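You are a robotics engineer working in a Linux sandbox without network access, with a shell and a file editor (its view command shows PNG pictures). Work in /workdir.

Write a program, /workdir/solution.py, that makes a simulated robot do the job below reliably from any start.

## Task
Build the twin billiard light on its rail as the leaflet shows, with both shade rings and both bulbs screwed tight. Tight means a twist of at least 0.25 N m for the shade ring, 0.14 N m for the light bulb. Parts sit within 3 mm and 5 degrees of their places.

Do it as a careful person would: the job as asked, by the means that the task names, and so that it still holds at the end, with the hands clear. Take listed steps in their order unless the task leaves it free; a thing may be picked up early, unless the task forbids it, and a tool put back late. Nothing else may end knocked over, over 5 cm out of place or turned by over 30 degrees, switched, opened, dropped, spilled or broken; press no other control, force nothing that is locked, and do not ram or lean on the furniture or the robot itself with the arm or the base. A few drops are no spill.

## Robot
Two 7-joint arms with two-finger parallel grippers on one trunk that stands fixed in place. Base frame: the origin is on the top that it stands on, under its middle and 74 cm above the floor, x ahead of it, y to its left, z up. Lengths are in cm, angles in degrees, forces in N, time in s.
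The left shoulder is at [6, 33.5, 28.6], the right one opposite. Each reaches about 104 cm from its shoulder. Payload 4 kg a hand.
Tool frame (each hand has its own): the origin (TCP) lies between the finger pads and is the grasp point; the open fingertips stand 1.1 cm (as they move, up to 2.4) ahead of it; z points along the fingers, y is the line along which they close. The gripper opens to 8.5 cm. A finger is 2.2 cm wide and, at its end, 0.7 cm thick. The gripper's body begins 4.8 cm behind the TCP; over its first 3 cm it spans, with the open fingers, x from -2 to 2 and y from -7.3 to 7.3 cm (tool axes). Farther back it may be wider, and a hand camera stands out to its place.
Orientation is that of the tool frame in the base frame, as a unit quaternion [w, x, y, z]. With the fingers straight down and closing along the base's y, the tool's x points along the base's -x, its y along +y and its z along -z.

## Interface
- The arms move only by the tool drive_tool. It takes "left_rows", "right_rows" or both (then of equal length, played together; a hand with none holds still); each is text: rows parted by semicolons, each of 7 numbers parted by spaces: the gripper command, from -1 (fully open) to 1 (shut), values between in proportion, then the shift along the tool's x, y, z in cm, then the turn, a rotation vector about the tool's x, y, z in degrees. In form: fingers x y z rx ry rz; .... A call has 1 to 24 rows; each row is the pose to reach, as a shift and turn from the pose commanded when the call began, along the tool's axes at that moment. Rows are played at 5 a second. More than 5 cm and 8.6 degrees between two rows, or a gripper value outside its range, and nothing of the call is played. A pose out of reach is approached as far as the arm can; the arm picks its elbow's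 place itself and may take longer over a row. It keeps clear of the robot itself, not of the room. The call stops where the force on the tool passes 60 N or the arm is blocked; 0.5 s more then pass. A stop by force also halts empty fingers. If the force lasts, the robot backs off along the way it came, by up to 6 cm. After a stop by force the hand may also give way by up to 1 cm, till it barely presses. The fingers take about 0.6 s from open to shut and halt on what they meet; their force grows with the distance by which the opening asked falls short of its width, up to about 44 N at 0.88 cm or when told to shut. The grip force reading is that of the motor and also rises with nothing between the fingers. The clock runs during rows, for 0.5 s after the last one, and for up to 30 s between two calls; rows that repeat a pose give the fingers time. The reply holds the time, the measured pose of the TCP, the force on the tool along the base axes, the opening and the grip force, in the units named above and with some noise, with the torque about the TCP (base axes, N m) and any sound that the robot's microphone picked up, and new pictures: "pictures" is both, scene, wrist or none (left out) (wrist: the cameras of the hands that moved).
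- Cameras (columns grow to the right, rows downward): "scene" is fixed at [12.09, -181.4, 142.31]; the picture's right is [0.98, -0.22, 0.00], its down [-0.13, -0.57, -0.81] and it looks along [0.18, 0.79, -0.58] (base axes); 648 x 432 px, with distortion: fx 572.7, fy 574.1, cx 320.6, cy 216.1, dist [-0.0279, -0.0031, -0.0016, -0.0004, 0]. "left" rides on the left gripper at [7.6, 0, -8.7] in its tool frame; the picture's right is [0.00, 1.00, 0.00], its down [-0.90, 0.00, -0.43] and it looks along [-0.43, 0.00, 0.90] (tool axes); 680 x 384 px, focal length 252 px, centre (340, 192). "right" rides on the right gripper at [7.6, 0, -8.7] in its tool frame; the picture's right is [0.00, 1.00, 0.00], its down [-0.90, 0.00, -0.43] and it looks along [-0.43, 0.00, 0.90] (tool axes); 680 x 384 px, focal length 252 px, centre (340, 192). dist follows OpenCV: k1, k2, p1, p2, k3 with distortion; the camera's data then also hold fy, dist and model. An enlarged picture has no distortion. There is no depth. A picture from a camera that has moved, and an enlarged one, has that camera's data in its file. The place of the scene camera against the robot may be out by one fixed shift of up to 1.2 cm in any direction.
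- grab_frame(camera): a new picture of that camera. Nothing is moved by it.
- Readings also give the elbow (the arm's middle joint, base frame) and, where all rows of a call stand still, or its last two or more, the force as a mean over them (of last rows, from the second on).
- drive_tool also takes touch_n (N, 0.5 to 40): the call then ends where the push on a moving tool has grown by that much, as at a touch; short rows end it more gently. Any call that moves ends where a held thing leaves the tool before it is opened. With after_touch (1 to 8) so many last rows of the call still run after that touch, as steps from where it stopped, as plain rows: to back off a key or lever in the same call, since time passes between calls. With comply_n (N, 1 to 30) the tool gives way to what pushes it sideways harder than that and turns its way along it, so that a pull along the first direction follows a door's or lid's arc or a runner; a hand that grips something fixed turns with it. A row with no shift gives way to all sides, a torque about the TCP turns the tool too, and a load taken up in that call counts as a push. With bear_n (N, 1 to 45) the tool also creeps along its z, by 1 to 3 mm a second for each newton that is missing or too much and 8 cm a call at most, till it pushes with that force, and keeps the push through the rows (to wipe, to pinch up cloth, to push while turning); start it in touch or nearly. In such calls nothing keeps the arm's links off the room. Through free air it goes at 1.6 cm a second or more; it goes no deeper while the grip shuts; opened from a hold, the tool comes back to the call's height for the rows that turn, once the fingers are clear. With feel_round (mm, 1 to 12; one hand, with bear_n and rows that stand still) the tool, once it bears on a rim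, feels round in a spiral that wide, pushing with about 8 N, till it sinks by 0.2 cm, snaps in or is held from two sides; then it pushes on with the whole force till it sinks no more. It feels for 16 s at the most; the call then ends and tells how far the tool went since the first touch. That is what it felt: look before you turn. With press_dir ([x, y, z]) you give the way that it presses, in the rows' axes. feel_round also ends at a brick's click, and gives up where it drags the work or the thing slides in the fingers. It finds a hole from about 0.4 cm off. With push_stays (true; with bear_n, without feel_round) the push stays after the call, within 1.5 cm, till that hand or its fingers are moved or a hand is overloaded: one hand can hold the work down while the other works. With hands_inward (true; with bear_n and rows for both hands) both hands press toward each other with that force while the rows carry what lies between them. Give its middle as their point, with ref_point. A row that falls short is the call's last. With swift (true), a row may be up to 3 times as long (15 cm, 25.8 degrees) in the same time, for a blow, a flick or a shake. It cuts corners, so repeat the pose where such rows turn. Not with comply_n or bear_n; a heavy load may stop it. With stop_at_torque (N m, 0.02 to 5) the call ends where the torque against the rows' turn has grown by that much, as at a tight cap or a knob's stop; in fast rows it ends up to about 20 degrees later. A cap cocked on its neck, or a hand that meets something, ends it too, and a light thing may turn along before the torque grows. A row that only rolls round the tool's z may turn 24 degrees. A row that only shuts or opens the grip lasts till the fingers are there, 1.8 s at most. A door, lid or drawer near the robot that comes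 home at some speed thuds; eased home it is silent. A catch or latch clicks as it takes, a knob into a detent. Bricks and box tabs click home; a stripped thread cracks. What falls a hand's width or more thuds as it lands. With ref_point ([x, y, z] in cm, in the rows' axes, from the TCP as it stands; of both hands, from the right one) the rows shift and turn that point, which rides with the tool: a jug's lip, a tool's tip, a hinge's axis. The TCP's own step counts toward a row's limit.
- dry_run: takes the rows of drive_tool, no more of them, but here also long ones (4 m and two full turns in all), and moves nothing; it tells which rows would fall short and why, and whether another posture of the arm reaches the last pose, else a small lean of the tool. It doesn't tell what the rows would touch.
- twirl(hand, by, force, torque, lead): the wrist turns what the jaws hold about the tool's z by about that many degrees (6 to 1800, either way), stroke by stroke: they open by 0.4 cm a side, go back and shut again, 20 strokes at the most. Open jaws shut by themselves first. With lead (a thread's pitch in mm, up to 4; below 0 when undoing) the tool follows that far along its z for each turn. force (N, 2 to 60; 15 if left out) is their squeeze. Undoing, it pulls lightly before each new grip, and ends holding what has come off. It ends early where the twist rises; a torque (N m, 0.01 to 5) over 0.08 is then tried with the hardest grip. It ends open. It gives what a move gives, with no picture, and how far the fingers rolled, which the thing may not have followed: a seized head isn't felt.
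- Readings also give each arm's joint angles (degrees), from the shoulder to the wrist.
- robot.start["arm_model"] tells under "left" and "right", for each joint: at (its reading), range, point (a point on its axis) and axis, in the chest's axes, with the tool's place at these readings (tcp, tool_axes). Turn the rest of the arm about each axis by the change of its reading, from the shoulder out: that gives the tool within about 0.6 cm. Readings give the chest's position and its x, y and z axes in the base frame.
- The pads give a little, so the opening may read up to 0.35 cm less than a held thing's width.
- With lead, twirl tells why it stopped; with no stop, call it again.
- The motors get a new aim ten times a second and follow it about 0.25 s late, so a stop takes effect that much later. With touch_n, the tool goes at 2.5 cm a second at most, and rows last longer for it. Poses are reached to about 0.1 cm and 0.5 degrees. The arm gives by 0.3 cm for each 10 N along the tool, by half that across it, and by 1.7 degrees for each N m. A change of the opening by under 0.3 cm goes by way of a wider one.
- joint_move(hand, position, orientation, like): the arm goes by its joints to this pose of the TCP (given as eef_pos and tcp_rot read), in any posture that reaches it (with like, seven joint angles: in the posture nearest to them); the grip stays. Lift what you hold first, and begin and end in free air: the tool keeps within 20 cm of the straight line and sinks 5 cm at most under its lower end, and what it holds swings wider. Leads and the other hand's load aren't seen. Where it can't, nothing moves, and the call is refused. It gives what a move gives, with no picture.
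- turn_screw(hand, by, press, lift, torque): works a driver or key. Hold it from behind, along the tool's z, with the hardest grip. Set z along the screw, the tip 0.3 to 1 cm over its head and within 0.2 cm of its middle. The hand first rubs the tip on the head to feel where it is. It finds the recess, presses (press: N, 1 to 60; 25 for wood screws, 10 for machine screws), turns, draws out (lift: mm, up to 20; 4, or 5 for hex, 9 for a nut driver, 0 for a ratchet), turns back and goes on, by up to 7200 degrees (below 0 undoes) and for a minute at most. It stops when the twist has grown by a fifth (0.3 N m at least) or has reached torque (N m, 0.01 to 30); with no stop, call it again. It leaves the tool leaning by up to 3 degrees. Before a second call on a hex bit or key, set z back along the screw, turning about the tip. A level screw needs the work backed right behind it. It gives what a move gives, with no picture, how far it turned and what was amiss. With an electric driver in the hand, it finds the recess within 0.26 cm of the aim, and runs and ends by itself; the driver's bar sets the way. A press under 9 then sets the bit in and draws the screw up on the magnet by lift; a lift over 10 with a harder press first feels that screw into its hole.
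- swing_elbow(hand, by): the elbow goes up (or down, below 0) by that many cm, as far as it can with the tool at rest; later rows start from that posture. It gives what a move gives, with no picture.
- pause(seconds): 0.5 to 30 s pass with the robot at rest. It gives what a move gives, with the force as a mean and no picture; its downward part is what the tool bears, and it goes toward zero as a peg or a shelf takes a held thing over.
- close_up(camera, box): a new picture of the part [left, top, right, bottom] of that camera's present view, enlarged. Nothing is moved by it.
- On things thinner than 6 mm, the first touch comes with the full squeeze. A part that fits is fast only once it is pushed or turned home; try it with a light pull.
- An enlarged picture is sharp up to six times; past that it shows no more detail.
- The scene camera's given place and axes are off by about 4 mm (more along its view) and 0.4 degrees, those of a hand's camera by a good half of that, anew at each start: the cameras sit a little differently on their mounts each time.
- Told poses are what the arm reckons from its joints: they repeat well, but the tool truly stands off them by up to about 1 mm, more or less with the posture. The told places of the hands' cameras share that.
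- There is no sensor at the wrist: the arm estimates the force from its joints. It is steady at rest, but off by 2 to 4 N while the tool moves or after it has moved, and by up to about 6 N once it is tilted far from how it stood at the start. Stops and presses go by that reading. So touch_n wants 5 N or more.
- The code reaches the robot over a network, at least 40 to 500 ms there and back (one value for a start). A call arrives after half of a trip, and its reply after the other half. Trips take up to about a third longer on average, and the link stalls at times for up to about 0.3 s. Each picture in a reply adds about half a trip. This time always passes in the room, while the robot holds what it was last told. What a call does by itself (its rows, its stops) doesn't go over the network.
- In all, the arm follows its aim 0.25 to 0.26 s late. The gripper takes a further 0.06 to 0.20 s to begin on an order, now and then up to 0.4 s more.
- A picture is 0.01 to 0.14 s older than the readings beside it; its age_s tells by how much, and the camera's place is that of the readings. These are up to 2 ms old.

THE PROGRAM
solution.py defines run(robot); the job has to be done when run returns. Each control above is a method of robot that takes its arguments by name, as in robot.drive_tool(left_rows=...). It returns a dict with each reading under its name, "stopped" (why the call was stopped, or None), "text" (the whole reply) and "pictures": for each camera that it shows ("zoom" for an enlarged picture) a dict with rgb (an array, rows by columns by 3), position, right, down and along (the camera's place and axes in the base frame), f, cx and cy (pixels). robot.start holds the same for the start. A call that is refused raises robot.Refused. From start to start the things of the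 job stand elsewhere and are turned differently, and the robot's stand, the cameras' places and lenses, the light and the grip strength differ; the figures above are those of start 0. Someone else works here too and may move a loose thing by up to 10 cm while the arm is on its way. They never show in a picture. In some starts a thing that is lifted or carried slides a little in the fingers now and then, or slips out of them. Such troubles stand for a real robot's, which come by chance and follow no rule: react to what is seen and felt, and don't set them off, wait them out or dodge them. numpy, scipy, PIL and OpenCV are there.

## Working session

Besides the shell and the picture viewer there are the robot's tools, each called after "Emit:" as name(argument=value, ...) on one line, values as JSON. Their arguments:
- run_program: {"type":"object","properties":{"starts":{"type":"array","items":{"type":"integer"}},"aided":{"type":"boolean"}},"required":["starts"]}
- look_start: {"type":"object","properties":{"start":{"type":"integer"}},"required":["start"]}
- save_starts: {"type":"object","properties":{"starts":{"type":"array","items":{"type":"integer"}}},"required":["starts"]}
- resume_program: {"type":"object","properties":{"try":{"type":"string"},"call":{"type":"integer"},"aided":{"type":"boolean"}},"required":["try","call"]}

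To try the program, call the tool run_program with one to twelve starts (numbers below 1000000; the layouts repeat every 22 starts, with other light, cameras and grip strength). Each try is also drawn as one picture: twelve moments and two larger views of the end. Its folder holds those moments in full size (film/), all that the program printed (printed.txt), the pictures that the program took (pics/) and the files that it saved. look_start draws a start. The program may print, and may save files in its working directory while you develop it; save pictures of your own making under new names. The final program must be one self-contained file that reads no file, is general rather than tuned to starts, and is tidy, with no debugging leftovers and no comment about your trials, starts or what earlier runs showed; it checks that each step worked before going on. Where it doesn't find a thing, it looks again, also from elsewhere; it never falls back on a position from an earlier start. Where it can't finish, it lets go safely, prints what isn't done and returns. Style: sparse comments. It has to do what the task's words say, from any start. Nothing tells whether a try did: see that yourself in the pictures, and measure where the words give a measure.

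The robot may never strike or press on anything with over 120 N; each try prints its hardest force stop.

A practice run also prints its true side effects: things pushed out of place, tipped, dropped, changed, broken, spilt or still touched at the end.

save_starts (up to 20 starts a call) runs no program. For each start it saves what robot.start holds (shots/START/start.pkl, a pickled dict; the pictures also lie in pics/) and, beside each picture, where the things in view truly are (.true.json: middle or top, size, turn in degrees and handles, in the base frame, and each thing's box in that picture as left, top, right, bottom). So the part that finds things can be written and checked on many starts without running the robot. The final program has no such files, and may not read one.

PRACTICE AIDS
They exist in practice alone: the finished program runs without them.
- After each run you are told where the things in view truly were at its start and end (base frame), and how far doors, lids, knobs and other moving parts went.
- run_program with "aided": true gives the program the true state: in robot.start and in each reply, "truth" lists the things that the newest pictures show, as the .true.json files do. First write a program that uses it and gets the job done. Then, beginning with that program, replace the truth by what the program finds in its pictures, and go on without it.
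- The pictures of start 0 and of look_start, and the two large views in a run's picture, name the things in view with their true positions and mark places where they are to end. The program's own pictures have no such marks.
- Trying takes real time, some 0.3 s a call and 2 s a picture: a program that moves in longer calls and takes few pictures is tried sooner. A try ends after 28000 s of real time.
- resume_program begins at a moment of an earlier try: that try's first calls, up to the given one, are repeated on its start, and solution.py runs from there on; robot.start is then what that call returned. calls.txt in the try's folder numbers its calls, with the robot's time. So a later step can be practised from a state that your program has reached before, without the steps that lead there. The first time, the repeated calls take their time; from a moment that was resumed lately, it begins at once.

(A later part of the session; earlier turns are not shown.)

```bash
cd /workdir && sed -n 1,420p src/e_job.py
```

```text
# relay: the part can't go on the socket in this grip and is first laid on the board
Grasp = namedtuple("Grasp", "p R entry width relay cost")
Pinch = namedtuple("Pinch", "height depth offset width relay cost")
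PINCHES = {
    "collar": [Pinch(3.0, 1.3, 0, 5.8, False, 0), Pinch(1.9, 0.9, 0, 5.8, False, 1)],
    "gasket": [Pinch(0.45, 0.4, side, 1.1, False, 0) for side in (-2.4, 2.4)]
              + [Pinch(0.25, 0.8, side, 1.1, True, 0) for side in (-2.4, 2.4)] + [Pinch(0.25, 2.3, 0, 5.8, True, 8)],
    "washer": [Pinch(0.15, 0.6, 0, 5.8, False, 0), Pinch(0.28, 0.25, 0, 5.8, False, 3)]
              + [Pinch(0.15, 0.7, side, 0.9, True, 6) for side in (-2.4, 2.4)],
    "ring": [Pinch(1.1, 0.85, 0, 5.4, False, 0), Pinch(1.2, 0.5, 0, 5.4, False, 3)]
            + [Pinch(1.1, 0.8, side, 0.9, True, 6) for side in (-2.25, 2.25)],
    "bulb": [Pinch(GLOBE_HEIGHT, 1.7, 0, 4.5, False, 0), Pinch(GLOBE_HEIGHT, 0.8, 0, 4.5, False, 3),
             Pinch(GLOBE_HEIGHT, 0.15, 0, 4.5, True, 2)],
}
SPINS = [turn(UP, yaw) for yaw in range(0, 360, 15)]


def opening_for(width):
    return 3.0 if width < 0.5 else width + 1.1


def pinch_pose(pinch, yaw, lean):
    """Pose at which the pads meet an upright part at the origin, their lowest corner `depth` under the contact."""
    R, side = tool_axes(yaw, lean), (1 if lean >= 0 else -1)
    slope = np.tan(np.radians(max(abs(lean), 0.01)))
    ahead = (min(pinch.depth / slope, 2.2 * np.hypot(1, slope) - pinch.depth * slope) - pinch.depth * slope) / 2
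    corner = (pinch.height - pinch.depth) * UP + pinch.offset * R[:, 1] - side * ahead * heading(yaw)
    return corner - R @ [-1.1 * side, 0, finger_reach(pinch.width)], R


def grasps(part):
    frames = [(part.foot, righting(part.axis).T)]
    if part.kind == "shade":
        for yaw, side in product(range(0, 360, 10), (90, -90)):
            foot, Q = frames[0]
            R = Q @ turn(heading(yaw + 90), 37.5) @ tool_axes(yaw + side)
            yield Grasp(foot + Q @ level(9.0 * heading(yaw), 4.75), R, -4.5 * R[:, 2], 0.27, False, 0.0)
        return
    if tilt(part.axis) > 55 and part.kind in REVERSIBLE:
        frames.append((part.at(part.shape.height), righting(-part.axis).T))
    if tilt(part.axis) > 30 and part.kind == "bulb":
        frames += [(part.middle - GLOBE_HEIGHT * Q[:, 2], Q) for Q in (turn(part.axis * FLAT, a) for a in (0, -18, 18))]
    stances = [(lean, 0) for lean in range(-45, 61, 5)] + [(0, -0.9), (0, 0.9)]
    for pinch, (lean, slide) in product(PINCHES[part.kind], stances):
        p0, R0 = pinch_pose(pinch, bearing(part.axis), lean)
        for (foot, Q), spin in product(frames, SPINS):
            R = Q @ spin @ R0
            slant = tilt(-R[:, 2])
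            if slant < 62 and abs(R[:, 1] @ part.axis) < 0.45:
                p = foot + Q @ spin @ p0 + slide * R[:, 0]
                cost = pinch.cost + abs(lean) / (25 * np.clip(pinch.depth, 0.3, 0.8)) + slant / 20 + 2 * abs(slide)
                yield Grasp(p, R, -3 * R[:, 2], pinch.width, pinch.relay, cost)
                if slant > 25 and not pinch.offset:
                    yield Grasp(p, R, 3 * UP - 8 * unit(R[:, 2] * FLAT), pinch.width, pinch.relay, cost + 2)


def alike(grasp, other):
    return grasp.width == other.width and norm(grasp.p - other.p) < 1.5 and np.sum(grasp.R * other.R) > 2.85


def arch(heights):
    """The lowest path without dips that stays over these heights."""
    top = np.array(heights)
    for i, j in combinations(range(len(top)), 2):
        top[i:j + 1] = np.maximum(top[i:j + 1], np.linspace(top[i], top[j], j - i + 1))
    return top


class Hold:
    """A part in a hand."""

    def __init__(self, arm, part, grasp):
        self.arm, self.part, self.grasp = arm, part, grasp
        self.fix()

    def fix(self):
        self.foot, self.axis = (self.part.foot - self.arm.p) @ self.arm.R, self.part.axis @ self.arm.R

    def follow(self):
        self.part.foot, self.part.axis = self.arm.p + self.arm.R @ self.foot, self.arm.R @ self.axis
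        return self.part

    def is_firm(self):
        squashed = self.part.kind == "gasket" and self.grasp.width > 3
        least = (0.3 if squashed or self.grasp.width < 2 else 0.85) * self.grasp.width
        return self.arm.gap > max(least, 1.04 * self.arm.opening)


class Job:
    def __init__(self, robot):
        self.robot = robot
        self.arms = [Arm(robot, side) for side in ("right", "left")]
        self.bench = None
        self.hold = None
        self.astray, self.offered, self.misses = set(), set(), []
        self.todo = [(Thing(kind, np.zeros(3)), None) for kind in ORDER for _ in range(2)]

    # Moving about

    def fitter(self, socket):
        return self.arms[self.bench.sockets.index(socket)]

    def park(self):
        self.travel(*self.arm.rest_pose())

    def use(self, arm):
        if arm is not self.arm:
            self.park()
            self.arm = arm
        return arm

    def travel(self, p, R):
        """Takes the working hand to a pose in an arch that clears everything and stays within reach."""
        arm, routes = self.arm, []
        for bow in (0, 0.5, 1):
            way, axes = arm.route(p, R, bow)
            if self.bench:
                way[:, 2] = arch([self.clear_height(at, there, 1.2 if 0 < i < len(way) - 1 else 0.2)
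                                  for i, (at, there) in enumerate(zip(way, axes))])
            poses = list(zip(way, axes))
            routes.append((max([arm.kin.strain(*pose) for pose in poses[2:-2:3]], default=0), poses))
            if routes[-1][0] < 3:
                break
        arm.move(*min(routes, key=lambda route: route[0])[1], (p, R), step=2.8 if self.hold else 4.2)
        arm.raise_elbow()

    def clear_height(self, p, R, margin):
        arm = self.arm
        body, without = hand_points(max(arm.gap, arm.opening)), []
        if self.hold:
            body, without = np.vstack([body, (self.hold.follow().outline() - arm.p) @ arm.R]), [self.hold.part]
        rises = np.arange(0, 26, 0.5)
        room = self.bench.distance(p + body @ R.T + rises[:, None, None] * UP, without).min(1)
        return p[2] + np.max(rises[room < margin] + 0.5, initial=0)

    def hover_over(self, socket, top):
        self.travel(level(socket.foot, top + 4.5), tool_axes(self.arm.outward(socket.foot)))

    # Choosing poses

    def crowding(self, p, R, opening, entry, without):
        """Cost of how near things are to the hand at a pose and on its way out."""
        way = [entry * s for s in np.arange(0, 1, 1.3 / norm(entry))] + [entry + z * UP for z in np.arange(0, 12, 1.5)]
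        return self.bench.crowding(p + hand_points(opening) @ R.T + np.array(way)[:, None], without).max()

    def placing(self, arm, part, grasp, target, without):
        """Cost and rotation of the best way to bring a part so held upright to a place."""
        best = (np.inf, None)
        for angle in sorted(range(-180, 180, 15), key=abs):
            T = turn(UP, angle) @ righting(part.axis)
            p, R, cost = target + T @ (grasp.p - part.foot), T @ grasp.R, abs(angle) / 300
            if cost < best[0] and arm.may_face(p, R):
                cost += self.crowding(p, R, opening_for(grasp.width), -3 * R[:, 2], [part] + without)
                if cost < min(best[0], 50) and (cost := cost + arm.kin.strain(p, R)) < best[0]:
                    best = (cost, T)
        return best

    def seating(self, arm, part, grasp, socket):
        stack = [t for t in self.bench.stack(socket) if t.kind != "shade"]
        return self.placing(arm, part, grasp, level(socket.foot, part.shape.seat + 1), stack + [socket])

    def choose(self, part, socket):
        """The arm and grasp that suit both the part as it lies and its socket."""
        options, best = list(grasps(part)), (90.0, None, None)
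        bodies = {width: hand_points(opening_for(width)) for width in {g.width for g in options}}
        crowded = self.bench.crowding(np.array([g.p + bodies[g.width] @ g.R.T for g in options]), [part])
        costs = np.array([g.cost + 10 * g.relay + 5 * sum(alike(g, other) for other in self.misses) for g in options])
        for i in np.argsort(costs + crowded):
            if costs[i] + crowded[i] >= best[0]:
                break
            grasp = options[i]
            cost = costs[i] + self.crowding(grasp.p, grasp.R, opening_for(grasp.width), grasp.entry, [part])
            for arm in self.arms:
                total = cost + (0 if arm is self.fitter(socket) else 6)
                if total >= best[0] or not arm.may_face(grasp.p, grasp.R):
                    continue
                total += max(arm.kin.strain(grasp.p + s * (grasp.entry + 7 * UP), grasp.R) for s in (0, 1))
                if total >= best[0]:
                    continue
                onward = 0 if grasp.relay else self.seating(arm, part, grasp, socket)[0]
                if total + min(onward, 25) < best[0]:
                    best = (total + min(onward, 25), arm, grasp._replace(relay=grasp.relay or onward > 25))
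        if best[1] is None:
            raise Trouble(f"the {part.kind} lies where no hand can take it")
        LOG("choose", part.kind, best[1].side, round(best[0], 1), best[2].p, "yaw", round(bearing(best[2].R[:, 0])), "z", best[2].R[:, 2], best[2].width, best[2].relay, best[1].kin.solve(best[2].p, best[2].R).round())
        return best[1:]

    def vantages(self, thing, count):
        """Poses from which the working hand sees a thing from well different sides."""
        arm, options = self.arm, []
        for yaw, lean in product(range(-90, 91, 30), (-35, -20, 10, 30, 50, 65)):
            R = tool_axes(arm.outward(thing.middle) + yaw, lean)
            p = thing.middle - R @ [2, 0, 20]
            if self.crowding(p, R, 1.0, UP, []) < 1 and arm.kin.strain(p, R) < 1:
                options.append((p, R, p + R @ arm.lens["position"]))
        options = [option for option in options if not self.bench.hides(thing, option[2])] or options
        sights = np.array([unit(thing.middle - eye) for _, _, eye in options]).reshape(-1, 3)
        chosen = []
        while len(chosen) < min(count, len(options)):
            chosen.append(((sights @ sights[chosen].T).max(1, initial=0.6) + 0.3 * sights[:, 2]).argmin())
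        return [options[i][:2] for i in chosen]

    # Looking

    def survey(self):
        """Finds the sockets and both of each part, from more places if need be."""
        views, found = [], {}
        cells = grid(np.array([55.0, 0, 0]), 55).reshape(-1, 3)
        for stations in SURVEYS:
            for index, yaw, reach, lean in stations:
                arm = self.use(self.arms[index])
                self.travel(level(arm.kin.shoulder + reach * heading(yaw), 33), tool_axes(yaw, lean))
                views.append(arm.look())
            for kind in [k for k in ("socket",) + ORDER if k not in found]:
                results = detect(kind, cells + SHAPES[kind].stock * UP, UP + 0 * cells, views, 6)
                LOG("survey", kind, [(t.foot[:2].round(1).tolist(), round(s, 2)) for t, s in results[:4]])
                taken = [t for pair in found.values() for t in pair]
                results = [(t, s) for t, s in results if s > 0.35 and all(apart(t.foot, o.foot) > 4 for o in taken)]
                pairs = [(s + z, a, b) for (a, s), (b, z) in combinations(results, 2) if apart(a.foot, b.foot) > 4
                         and (kind != "socket" or abs(apart(a.foot, b.foot) - SOCKET_SPACING) < 2)]
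                if pairs:
                    found[kind] = sorted(max(pairs, key=lambda p: p[0])[1:], key=lambda t: t.foot[1])
            if len(found) > len(ORDER):
                return Bench(found.pop("socket"), [t for kind in ORDER for t in found[kind]])
        raise Trouble("not found: " + ", ".join(k for k in ("socket",) + ORDER if k not in found))

    def calibrate(self, socket):
        arm, sightings = self.use(self.fitter(socket)), []
        for yaw, lean, offset in CALIBRATION_POSES:
            mouth = level(socket.foot, SOCKET_TOP)
            R = tool_axes(arm.outward(mouth) + yaw, lean)
            if arm.kin.strain(mouth - R @ offset, R) + self.crowding(mouth - R @ offset, R, 8.5, UP, []) < 8:
                self.travel(mouth - R @ offset, R)
                view = arm.look(socket.hoops(1.7)[-1])
                found, score = refine(socket, [view], 1.2, 0.8)
                if score > GOOD_MATCH:
                    sightings.append((view, found.at(socket.shape.height)))
        if len(sightings) < 3:
            raise Trouble("a socket doesn't show from near by")
        socket.foot = level(arm.calibrate(sightings), RAIL_TOP)

    def confirm(self, part, shift):
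        """Measures a resting part near where it is thought to be."""
        view = self.arm.look(part.outline(shift + 0.8)).block(self.bench.others(part))
        play = 0 if tilt(part.axis) < 0.01 else 1
        found, score = refine(part, [view], shift, 0.3 * play, 3 * play)
        LOG("confirm", part.kind, found.middle - part.middle, round(score, 2), ERR(found))
        if score > GOOD_MATCH:
            part.move_to(found)
        return score > GOOD_MATCH

    def glance(self, things):
        """Follows standing things that have been slid aside; returns those that are in sight."""
        view, seen = self.arm.look(), []
        for thing in things:
            if match(thing, [view], 0.3) > 0.5:
                seen.append(thing)
                continue
            cells = grid(thing.foot, 12).reshape(-1, 3) + thing.foot[2] * UP
            for found, score in detect(thing.kind, cells, thing.axis + 0 * cells, [view], 3):
                if score > 0.62 and self.bench.has_room_for(found, thing):
                    LOG("glance", thing.kind, thing.foot, found.foot, round(score, 2), ERR(found))
                    thing.move_to(found)
                    seen.append(thing)
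                    break
        return seen

    def look_round(self, thing, part, count, points=None):
        """Views of where a part may be, from several sides."""
        arm = self.use(self.fitter(min(self.bench.sockets, key=lambda s: apart(s.foot, thing.middle))))
        arm.opening, views = 0.8, []
        for pose in self.vantages(thing, count):
            with suppress(Trouble):
                self.travel(*pose)
            views.append(arm.look(points).block(self.bench.others(part)))
        return views or [arm.look(points)]

    def search(self, part):
        """Looks for a part in any pose, first where it was last and then all along the board."""
        middle, along, across = self.bench.rail()
        places = sorted((middle + u * along + v * across for u in (-36, -12, 12, 36) for v in (14, -4)),
                        key=lambda place: apart(place, part.foot))
        for place in [part.middle * FLAT] + 2 * places:
            views = self.look_round(Thing(part.kind, place + 5 * UP), part, 4)
            NOTE("search", self.arm, part, None, count=len(views), place=place)
            results = detect(part.kind, *self.bench.resting_poses(part, place, 20), views, 10, 0.8, 12)
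            LOG("search", part.kind, place, [(t.middle.round(1).tolist(), round(tilt(t.axis)), round(s, 2)) for t, s in results[:3]], ERR(part))
            for rough in [t for t, score in results if score > 0.38 and self.bench.has_room_for(t, part)][:2]:
                found, score = refine(rough, self.look_round(rough, part, 3, rough.outline(1.5)), 0.6, 0.6, 15)
                LOG("closer", found.middle, found.axis, round(score, 2), ERR(found))
                if score > GOOD_MATCH + 0.03 and self.bench.has_room_for(found, part):
                    part.move_to(found)
                    return self.bench.level_off(part)
        raise Lost(f"the {part.kind} is nowhere to be seen")

    def sight_socket(self, socket):
        found, score = refine(socket, [self.arm.look(socket.hoops(2.0)[-1])], 0.7)
        if score < GOOD_MATCH:
            cells = grid(socket.foot, 12).reshape(-1, 3) + RAIL_TOP * UP
            for rough, _ in detect("socket", cells, UP + 0 * cells, [self.arm.look()], 3)[:1]:
                found, score = refine(rough, [self.arm.look(rough.hoops(2.0)[-1])], 0.7)
        LOG("socket", found.foot - socket.foot, round(score, 2))
        if score > GOOD_MATCH:
            self.bench.shift_socket(socket, found)
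        return score > GOOD_MATCH

    def check_shade(self, socket):
        """A shade lies loose till its ring is on; one that has come off is fitted anew."""
        loose = [t for t in self.bench.stack(socket) if t.foot[2] > SHAPES["shade"].seat - 0.2 and t.kind != "gasket"]
        if loose and loose[0].kind == "shade" and loose[-1].kind not in THREADS:
            score = match(loose[0], [self.arm.look()], 0.3)
            LOG("shade check", round(score, 2))
            if score < 0.35:
                self.todo[:0] = [(t, socket) for t in loose]
                self.astray.update(loose)
                raise Trouble("a shade has come off")

    def sight_held(self):
        """Measures how the part sits in the fingers; returns how far that is from what was thought."""
        part = self.hold.follow()
        if not self.hold.is_firm():
            raise Trouble(f"the {part.kind} has left the fingers")
        view, before = self.arm.look(part.outline(1.5)), part.foot
        found, score = refine(part, [view], 0.5, 0.5, {"shade": 4, "collar": 2, "ring": 2}.get(part.kind, 0))
        slid, slid_score = refine(part, [view], 1.2, 1.2, 20)
        LOG("held", part.kind, found.foot - before, round(score, 2), round(tilt(found.axis), 1), "slid", slid.foot - before, round(slid_score, 2), round(tilt(slid.axis), 1), round(advantage(slid, found, [view]), 3), ERR(found))
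        if slid_score > score and advantage(slid, found, [view]) > 0.03:
            found, score = slid, slid_score
        if score < GOOD_MATCH:
            raise Trouble(f"the {part.kind} doesn't show in the fingers")
        part.foot, part.axis = found.foot, found.axis
        self.hold.fix()
        return norm(part.foot - before)

    def inspect(self, part, socket, height):
        """Measures a part on its socket, where its underside should be at `height`."""
        arm = self.arm
        top = height + part.shape.height if part.kind in THREADS else SOCKET_TOP
        arm.opening = max(arm.opening, 3.0 if part.kind == "shade" else 6.5)
        self.hover_over(socket, top)
        if part.kind != "bulb":
            self.sight_socket(socket)
        expected = Thing(part.kind, level(socket.foot, height))
        view = arm.look(expected.outline(2.0))
        if part.kind not in THREADS:
            view.hide(socket.circle(2.05, socket.shape.height - 0.1, 24))
        found, score = refine(expected, [view], 0.3, 0.4, 3 if part.kind in ("shade", "ring") else 0)
        expected.foot = level(socket.foot, max(height, SOCKET_TOP - 1))
        askew, askew_score = refine(expected, [view], 1.0, 1.5, 20)
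        LOG("inspect", part.kind, found.foot - level(socket.foot, height), round(score, 2), "askew", askew.foot - level(socket.foot, height), round(tilt(askew.axis)), round(askew_score, 2), round(advantage(askew, found, [view]), 3), ERR(found))
        if advantage(askew, found, [view]) > 0.05:
            found, score = askew, askew_score
        if score < GOOD_MATCH - 0.05:
            raise Trouble(f"the {part.kind} doesn't show on its socket")
        if part.kind == "bulb":
            # The cap is hidden in the socket, so the globe tells the lean.
            axis = unit(found.middle - level(socket.foot, SOCKET_TOP - 1))
            found = Thing("bulb", found.middle - GLOBE_HEIGHT * axis, axis)
        part.move_to(found)

    # Handling

    def reach_for(self, part, socket):
        """Brings open fingers round the part, wherever it is by now."""
        for _ in range(5):
            arm, grasp = self.choose(part, socket)
            self.use(arm)
            planned, R = part.middle, grasp.R
            arm.opening = opening_for(grasp.width)
            above = grasp.p + grasp.entry
            self.travel(level(above, max(above[2] + 2, 13)), R)
            self.glance([t for t, _ in self.todo if t is not part and t.kind == "shade" and apart(t.foot, planned) < 25])
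            if not self.confirm(part, 1.0):
                self.glance([part])
            for shift, back in ((0.8, grasp.entry), (0.5, 0 * UP)):
                if norm(part.middle - planned) > 1.5:
                    break
                p, aimed = grasp.p + part.middle - planned, part.middle
                arm.touch(p + back, R, step=1.0)
                if not self.confirm(part, shift):
                    arm.move((p + grasp.entry, R), step=1.5)
                    raise Trouble(f"the {part.kind} isn't where it was")
            else:
                if norm(arm.p - p) < 0.35 and norm(part.middle - aimed) < 0.3:
                    return grasp._replace(p=p + part.middle - aimed)
                self.misses.append(grasp)
                arm.move((p + grasp.entry, R), step=1.5)
        raise Trouble(f"the fingers don't get round the {part.kind}")

    def pick(self, part, socket):
        grasp = self.reach_for(part, socket)
        arm, p, R = self.arm, grasp.p, grasp.R
        tips = p[2] + (hand_points(grasp.width) @ R[2]).min()
        if tilt(part.axis) < 0.01 and 0 < tips - part.foot[2] < 0.1 and arm.touch(p - 0.4 * UP, R, step=0.1):
            p = level(p, arm.p[2] + 0.05 + finger_reach(grasp.width) - finger_reach(arm.gap))
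        arm.settle(p, R)
        arm.fingers(grasp.width - 0.6 if part.kind == "bulb" else 0.0)
        if not 0.3 * grasp.width < arm.gap < grasp.width + 0.5:
            arm.fingers(opening_for(grasp.width))
            arm.move((p + grasp.entry, R), step=1.5)
            self.misses.append(grasp)
            raise Trouble(f"the fingers missed the {part.kind}")
        self.hold = Hold(arm, part, grasp._replace(p=arm.p))
        if part.kind == "gasket" and grasp.width > 3:
            # Rubber squashes as it comes free, so it has to clear its peg briskly.
            arm.go((arm.p + 3.4 * UP, R), step=3.5)
        else:
            arm.move((arm.p + 3 * UP, R), step=1.0)
        if norm(grasp.entry) > 6:
            arm.move((p + grasp.entry, R), step=1.5)
        if not self.hold.is_firm():
            raise Trouble(f"the {part.kind} has left the fingers")

    def release(self, opening, back):
        self.hold.follow()
        self.hold = None
        self.arm.fingers(opening)
```

```bash
cd /workdir && sed -n 421,900p src/e_job.py; cat src/spy.py; cat build.py; cat dev/slip.py
```

```text
        self.arm.move((self.arm.p + back, self.arm.R), step=1.5)

    def free_spot(self, part):
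        middle, along, across = self.bench.rail()
        spots = np.array([middle + u * along + v * across for u in range(-38, 39) for v in range(-4, 18)])
        room = self.bench.distance(spots + np.array([2.5, 7, 14])[:, None, None] * UP, [part]).min(0)
        cost = 4 * np.maximum(part.shape.radius + 3 - room, 0) + 0.2 * norm((spots - part.middle) * FLAT, axis=1)
        return spots[np.argmin(cost + np.maximum(norm((spots - self.arm.kin.shoulder) * FLAT, axis=1) - 65, 0) / 4)]

    def lay_down(self):
        """Sets the held part on a free spot of the board, upright if the grip allows."""
        arm, part, grasp = self.arm, self.hold.follow(), self.hold.grasp
        spot = self.free_spot(part) + BOARD_TOP * UP
        T = self.placing(arm, part, grasp._replace(p=arm.p, R=arm.R), spot + 2.5 * UP, [])[1]
        if T is None or part.kind == "bulb":
            angle = (arm.outward(spot) - bearing(-part.axis) + 180) % 360 - 180
            T = next(T for T in (turn(UP, s * angle) for s in (1, 0.75, 0.5, 0.25, 0))
                     if arm.may_face(spot, T @ arm.R) or np.allclose(T, np.eye(3)))
        R = T @ arm.R
        body = np.vstack([(part.outline() - arm.p) @ T.T, hand_points(arm.gap) @ R.T])
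        p = level(spot - T @ (part.middle - arm.p), BOARD_TOP + 0.1 - body[:, 2].min())
        self.travel(p + 3.5 * UP, R)
        arm.touch(p, R)
        self.release(opening_for(grasp.width) + 0.4, 4 * UP)
        part.foot = part.foot + (BOARD_TOP - part.outline()[:, 2].min()) * UP
        self.bench.level_off(part)
        if tilt(part.axis) > 1:
            self.astray.add(part)

    def upright_over(self, socket, height):
        """The pose that holds the part upright over the socket, its underside at `height`."""
        R = righting(self.arm.R @ self.hold.axis) @ self.arm.R
        return level(socket.foot, height) - R @ self.hold.foot, R

    def approach(self, socket):
        """Carries the part to where the camera sees the socket past it; a shade hides it anyway."""
        arm, hold = self.arm, self.hold
        part = hold.follow()
        T = self.seating(arm, part, hold.grasp._replace(p=arm.p, R=arm.R), socket)[1]
        if T is None:
            raise Trouble(f"the {part.kind} sits too far askew in the fingers")
        R = T @ arm.R
        if part.kind == "shade":
            return self.travel(level(socket.foot, SOCKET_TOP + 1.6) - R @ hold.foot, R)
        for _ in range(3):
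            aimed = socket.foot
            self.travel(level(aimed, SOCKET_TOP + 2.5) - 4.5 * unit(R[:, 0] * FLAT) - R @ hold.foot, R)
            if self.sight_socket(socket) and apart(socket.foot, aimed) < 0.6:
                return self.check_shade(socket)
        raise Trouble("the socket doesn't show")

    def put_on(self, socket):
        arm, part = self.arm, self.hold.part
        depth, enough = INSERTION[part.kind]
        self.sight_held()
        for attempt in range(3):
            self.approach(socket)
            arm.move(self.upright_over(socket, SOCKET_TOP + 1.6), step=2)
            for height in (1.6, 0.5, 0.5, 0.5):
                arm.settle(*self.upright_over(socket, SOCKET_TOP + height))
                if self.sight_held() < 0.12 and height < 1:
                    break
            p, R = self.upright_over(socket, SOCKET_TOP + 0.4)
            arm.settle(p, R)
            bottom = p + (depth - SOCKET_TOP - 0.4) * UP
            arm.touch(bottom, R, step=0.25 if part.kind == "collar" else 0.15)
            if self.hold.follow().foot[2] > enough and attempt:
                arm.play([np.zeros(6)] * 2, bear_n=8, feel_round=4, press_dir=(-UP @ arm.R).round(3).tolist())
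                arm.touch(level(arm.p, bottom[2]), R, step=0.2)
            LOG("put", part.kind, self.hold.follow().foot)
            if self.hold.follow().foot[2] < enough:
                opening = 1.8 if part.kind == "gasket" else opening_for(self.hold.grasp.width)
                return self.release(opening, -4.5 * R[:, 2] if part.kind == "shade" else 3 * UP)
            arm.move((p + 1.2 * UP, R), step=1.0)
        raise Trouble(f"the {part.kind} doesn't go on its socket")

    def press_home(self, part, socket):
        """Pushes a part down the socket with a fingertip on its high side and one on its low side."""
        arm = self.arm
        arm.opening = 4.4
        outward = arm.outward(socket.foot)
        R, reach = tool_axes(outward + (bearing(part.axis) - outward) % 180 - 90), finger_reach(arm.opening)
        thickness = 0.2 if part.kind == "shade" else part.shape.height
        above = level(socket.foot, max(SOCKET_TOP, part.foot[2] + thickness + 1) + reach + 0.3)
        self.travel(above + UP, R)
        arm.settle(above, R)
        arm.touch(level(socket.foot, part.shape.seat + thickness + reach - 0.1), R, step=0.2)
        arm.move((above, R), step=1.5)
        part.move_to(Thing(part.kind, level(socket.foot, part.shape.seat)))

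    def screw(self, part, socket, undo=False):
        """Turns a ring or bulb that stands on its thread; true once it has taken the torque twice."""
        arm, thread, pinch = self.arm, THREADS[part.kind], PINCHES[part.kind][0]
        p, R = pinch_pose(pinch, arm.outward(socket.foot), 0)
        p = p + level(socket.foot, part.foot[2] + 0.15)
        arm.opening = opening_for(pinch.width)
        self.travel(p + 4 * UP, R)
        if arm.touch(p, R, step=1.0) and arm.p[2] > p[2] + 0.3:
            raise Trouble(f"the fingers don't get round the {part.kind}")
        arm.settle(p, R)
        stops = 0
        if undo:
            arm.take(self.robot.twirl(hand=arm.side, by=-720, lead=-thread.lead, torque=2 * thread.torque))
        for _ in range(0 if undo else 4):
            stopped = arm.take(self.robot.twirl(hand=arm.side, by=120 if stops else 1800, lead=thread.lead,
                                                torque=thread.torque))
            stops = stops + 1 if stopped and "twist" in stopped else 0
            if stops == 2 or (stopped and not stops):
                break
        arm.fingers(opening_for(pinch.width) + 0.6)
        arm.move((arm.p + 4.5 * UP, arm.R), step=1.5)
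        return stops == 2

    def let_go(self):
        """Frees the working hand after trouble, setting what it still holds back where it was."""
        arm, hold = self.arm, self.hold
        if hold and hold.is_firm():
            with suppress(Trouble):
                self.travel(hold.grasp.p + 3 * UP, hold.grasp.R)
            arm.touch(level(arm.p, hold.grasp.p[2]), arm.R)
            self.release(opening_for(hold.grasp.width), hold.grasp.entry)
        elif hold:
            part, self.hold = hold.follow(), None
            part.move_to(Thing(part.kind, level(part.middle, BOARD_TOP)))
        arm.touch(arm.p + 3 * UP, arm.R, step=1.0)

    # The job

    def advance(self, part, socket, afresh):
        """Takes a part one step nearer to its place; true when it is there."""
        seat, thread = part.shape.seat, THREADS.get(part.kind)
        started = apart(part.foot, socket.foot) < 0.6 and part.foot[2] < SOCKET_TOP + 0.1
        started &= tilt(part.axis) < 6 and part in self.offered if thread else tilt(part.axis) < 30
        fast = not thread
        if not started or (afresh and abs(part.foot[2] - seat) > 0.6):
            if part.kind == "shade":
                self.use(self.fitter(socket))
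                self.hover_over(socket, SOCKET_TOP)
                self.sight_socket(socket)
            self.pick(part, socket)
            if self.hold.grasp.relay:
                self.lay_down()
                return False
            self.put_on(socket)
            self.offered.add(part)
            self.inspect(part, socket, thread.start if thread else seat)
        elif thread:
            self.use(self.fitter(socket))
            fast = self.screw(part, socket)
            self.inspect(part, socket, seat)
            if fast and part.foot[2] > seat + 0.35:
                self.screw(part, socket, undo=True)
                self.inspect(part, socket, thread.start)
        else:
            self.use(self.fitter(socket))
            self.press_home(part, socket)
            self.inspect(part, socket, seat)
        return fast and norm(part.foot - level(socket.foot, seat)) < 0.35 and tilt(part.axis) < 4

    def prepare(self):
        for arm in self.arms:
            arm.go((level(arm.p, max(arm.p[2], 38)), arm.R))
        for arm in self.arms:
            self.arm = arm
            try:
                arm.reposture(*arm.rest_pose())
            except self.robot.Refused:
                self.park()
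        self.bench = self.survey()
        sockets, todo = list(self.bench.sockets), []
        for socket in sockets:
            self.calibrate(socket)
        for kind in ORDER:
            sockets.reverse()
            pair = [t for t in self.bench.parts if t.kind == kind]
            todo += zip(sorted(pair, key=lambda t: t.foot @ (sockets[1].foot - sockets[0].foot)), sockets)
        self.todo = todo

    def build(self):
        self.prepare()
        tries = Counter()
        while self.todo:
            part, socket = self.todo[0]
            tries[part] += 1
            if tries[part] > PATIENCE:
                raise Lost(f"the {part.kind} doesn't come to sit right")
            try:
                if part in self.astray:
                    self.search(part)
                    self.astray.remove(part)
                if self.advance(part, socket, afresh=tries[part] % 4 == 0):
                    self.todo.pop(0)
            except (Trouble, self.robot.Refused) as trouble:
                print(f"Looking again: {trouble}")
                LOG("TROUBLE", trouble)
                self.astray.add(part)
                with suppress(Trouble):
                    self.let_go()


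def run(robot):
    job = Job(robot)
    try:
        job.build()
    except (Trouble, Lost, robot.Refused) as trouble:
        print(f"Giving up: {trouble}")
    try:
        job.let_go()
        job.park()
    except (Trouble, robot.Refused) as trouble:
        print(f"The hand stays short of its rest: {trouble}")
    left = [part.kind for part, _ in job.todo]
    print("Not fitted: " + ", ".join(left) if left else "The light is built; both rings and both bulbs are tight.")


import pickle, time
np.set_printoptions(precision=2, suppress=True, linewidth=200)
_LOG = open('log.txt', 'w')
NAMES = {'ribbed lamp collar': 'collar', 'shade gasket': 'gasket', 'lamp shade': 'shade', 'brass washer': 'washer', 'shade ring': 'ring', 'light bulb': 'bulb'}
def LOG(*a):
    print(*a, file=_LOG, flush=True)
class Spy:
    def __init__(s, robot):
        s.r = robot; s.start = robot.start; s.Refused = robot.Refused; s.n = 0; s.truth = robot.start.get('truth') or []; s.notes = []; s.old = set(); s.job = None
    def __getattr__(s, name):
        f = getattr(s.r, name)
        def call(**k):
            s.n += 1
            try: r = f(**k)
            except s.Refused as e:
                LOG(s.n, name, 'REFUSED', e); raise
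            s.truth = r.get('truth') or []
            side = k.get('hand') or ('left' if 'left_rows' in k else 'right' if 'right_rows' in k else None)
            new = []
            for t in s.truth:
                key = (NAMES.get(t['name'], t['name'][-6:]), tuple(t['centre']), t.get('tilt'))
                if key not in s.old: s.old.add(key); new.append(key)
            if side:
                p = np.array(r[side + '_eef_pos']); R = Rotation.from_quat(np.roll(r[side + '_tcp_rot'], -1)).as_matrix()
                rel = [f"IN {(np.array(c) - p) @ R}" for n, c, _ in new if s.job and s.job.hold and n == s.job.hold.part.kind and norm(np.array(c) - p) < 14]
                LOG(f"  {s.n} t{r['clock']:.0f} {name[:5]} {side[0]}", p, 'q', np.round(r[side + '_joint angles']).astype(int), 'F', np.round(r[side + '_contact_force']).astype(int), 'g', r[side + '_finger_gap'], r[side + '_finger_force'], r.get('fingers rolled', ''), ('STOP ' + r['stopped']) if r['stopped'] else '', *[l for l in r['text'].split('\n') if 'sound' in l], *new[:3], *rel)
            elif new: LOG(f"  {s.n} {name[:5]}", *new)
            return r
        return call
def true_things(kind):
    out = []
    for t in SPY.truth:
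        if NAMES.get(t['name']) == kind: out.append((np.array(t['centre'], float), t.get('tilt', 0)))
        if kind == 'socket' and t['name'] == 'light rail':
            out += [(level(np.array(t['centre']) + s * 12.5 * heading(t['yaw']), 7.7), 0) for s in (-1, 1)]
    return out
def ERR(thing):
    T = true_things(thing.kind); c = thing.at(thing.shape.height / 2)
    if not T: return ''
    t, tl = min(T, key=lambda t: norm(t[0] - c))
    return f'ERR {c - t} tilt {tilt(thing.axis):.0f}/{tl}' if norm(c - t) < 1 else f'TRUE {t} tilt {tl}'
def _state(self):
    b = self.bench
    if not b or self.todo[0][1] is None: return None
    T = b.sockets + b.parts + b.holders
    return dict(things=[(t.kind, t.foot.tolist(), t.axis.tolist()) for t in T], front=b.front.tolist(), todo=[(T.index(p), T.index(s)) for p, s in self.todo], arm=self.arms.index(self.arm),
        arms=[dict(mount=a.mount.tolist(), opening=float(a.opening)) for a in self.arms])
def NOTE(tag, arm, thing, view, **more):
    import sys
    f = sys._getframe(2)
    SPY.notes.append(dict(tag=tag, by=f.f_code.co_name, n=SPY.n, side=arm.side, p=arm.p, R=arm.R, gap=arm.gap, mount=arm.mount.copy(), state=_state(SPY.job),
        pic=view and {k: v for k, v in view.picture.items() if k != 'rgb'}, truth=SPY.truth, **more))
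    pickle.dump(SPY.notes, open('notes.pkl', 'wb'))
_adv0 = Job.advance
_states = {}
def _adv1(self, part, socket, afresh):
    _states[SPY.n] = _state(self)
    pickle.dump(_states, open('states.pkl', 'wb'))
    LOG('FIT', SPY.n, part.kind, self.bench.sockets.index(socket))
    return _adv0(self, part, socket, afresh)
Job.advance = _adv1
def _resume(self):
    T = [Thing(k, np.array(f), np.array(a)) for k, f, a in STATE['things']]
    self.bench = b = Bench(T[:2], T[2:14]); b.holders = T[14:]; b.front = np.array(STATE['front'])
    self.todo = [(T[i], T[j]) for i, j in STATE['todo']][:STATE['count']]; self.arm = self.arms[STATE['arm']]
    for a, d in zip(self.arms, STATE['arms']):
        for k, v in d.items(): setattr(a, k, np.array(v) if isinstance(v, list) else v)
    SPY.n += STATE['n']
_run = run
_init = Job.__init__
def _init2(self, robot):
    _init(self, robot); SPY.job = self
Job.__init__ = _init2
def run(robot):
    global SPY
    SPY = Spy(robot)
    _run(SPY)
import sys,pickle,glob
# build.py [cheat] [final] [run:n[:count]] [extra.py]
a=sys.argv[1:]
files=['a_geo','c_view','d_arm','e_job']+([] if 'final' in a else ['spy'])+(['cheat'] if 'cheat' in a else [])
s=''.join(open(f'/workdir/src/{f}.py').read() for f in files)
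for x in a:
    if ':' in x:
        r,n,*c=x.split(':'); d=glob.glob(f'/workdir/runs/{r}*')[0]; st=pickle.load(open(d+'/states.pkl','rb')).get(int(n)) or [m['state'] for m in pickle.load(open(d+'/notes.pkl','rb')) if m['n']<=int(n)][-1]
        st['n']=int(n); st['count']=int(c[0]) if c else 99
        s+=f"\nSTATE={st!r}\nJob.prepare=_resume\n".replace('np.float64','float')
    if x.endswith('.py'): s+='\n'+open(x).read()
if 'final' in a:
    s=''.join(l for l in s.splitlines(True) if not l.strip().startswith(('LOG(','NOTE(')))
open('/workdir/solution.py','w').write(s); compile(s,'solution.py','exec')
# practice only: opens the fingers during a carry
_ID={(12, -181, 142): 0, (77, -42, 144): 1, (31, -121, 137): 2, (105, 8, 99): 3, (119, -4, 91): 4, (78, -12, 112): 5, (111, 4, 97): 6, (39, -85, 121): 7, (112, -2, 96): 8, (86, 2, 110): 9, (54, -96, 41): 10, (26, -51, 98): 11, (46, -103, 104): 12, (117, 5, 90): 13, (19, -112, 89): 14, (122, -14, 87): 15, (31, -141, 120): 16, (46, -133, 123): 17, (120, -4, 92): 18, (39, -141, 120): 19, (64, -79, 80): 20, (78, -33, 110): 21}
_SL={}
def _scen():
    i=_ID.get(tuple(round(x) for x in SPY.start['pictures']['scene']['position']),0) if 'scene' in (SPY.start.get('pictures') or {}) else 0
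    if 'rng' not in _SL: _SL['rng']=np.random.default_rng(i+SEED)
    return PLAN[i%len(PLAN)]
_play=Arm.play
def _play2(self, rows, **o):
    import sys
    h=SPY.job and SPY.job.hold
    if h and h.part.kind in _scen() and len(rows)>3 and sys._getframe(3).f_code.co_name=='travel' and sys._getframe(4).f_code.co_name=='approach' and _SL.get(id(h.part),0)<TIMES:
        _SL[id(h.part)]=_SL.get(id(h.part),0)+1
        k=int(_SL['rng'].integers(0,len(rows)-1))
        f=np.clip(1-self.opening/4.25,-1,1); g=np.clip(1-(self.gap+0.6)/4.25,-1,1)
        rows=(list(rows)+[rows[-1]]*3)[:k+3]
        text=";".join(" ".join(f"{v:.4f}" for v in (f if i<k else g,*row)) for i,row in enumerate(rows))
        LOG('FORCED SLIP',h.part.kind,k)
        self.take(self.robot.drive_tool(**{self.side+"_rows":text}))
        _play(self,[np.zeros(6)])
        self.robot.grab_frame(camera='scene')
        return "the held thing left the tool"
    return _play(self,rows,**o)
Arm.play=_play2
_adv=Job.advance
def _adv2(self,part,socket,**a):
    if (part.kind=="bulb" or part.kind=="ring" and "bulb" not in _scen()) and part in self.offered and apart(part.foot,socket.foot)<0.6 and part.foot[2]<SOCKET_TOP+0.1 and tilt(part.axis)<6: return True
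    return _adv(self,part,socket,**a)
Job.advance=_adv2
_prep=Job.prepare
def _prep2(self):
    _prep(self); s=_scen(); last=max(ORDER.index(k) for k in s)
    self.todo=[(p,k) for p,k in self.todo if ORDER.index(p.kind)<=last and (p.kind in s or p.kind in ('collar','gasket','shade'))]
Job.prepare=_prep2
PATIENCE=11
```

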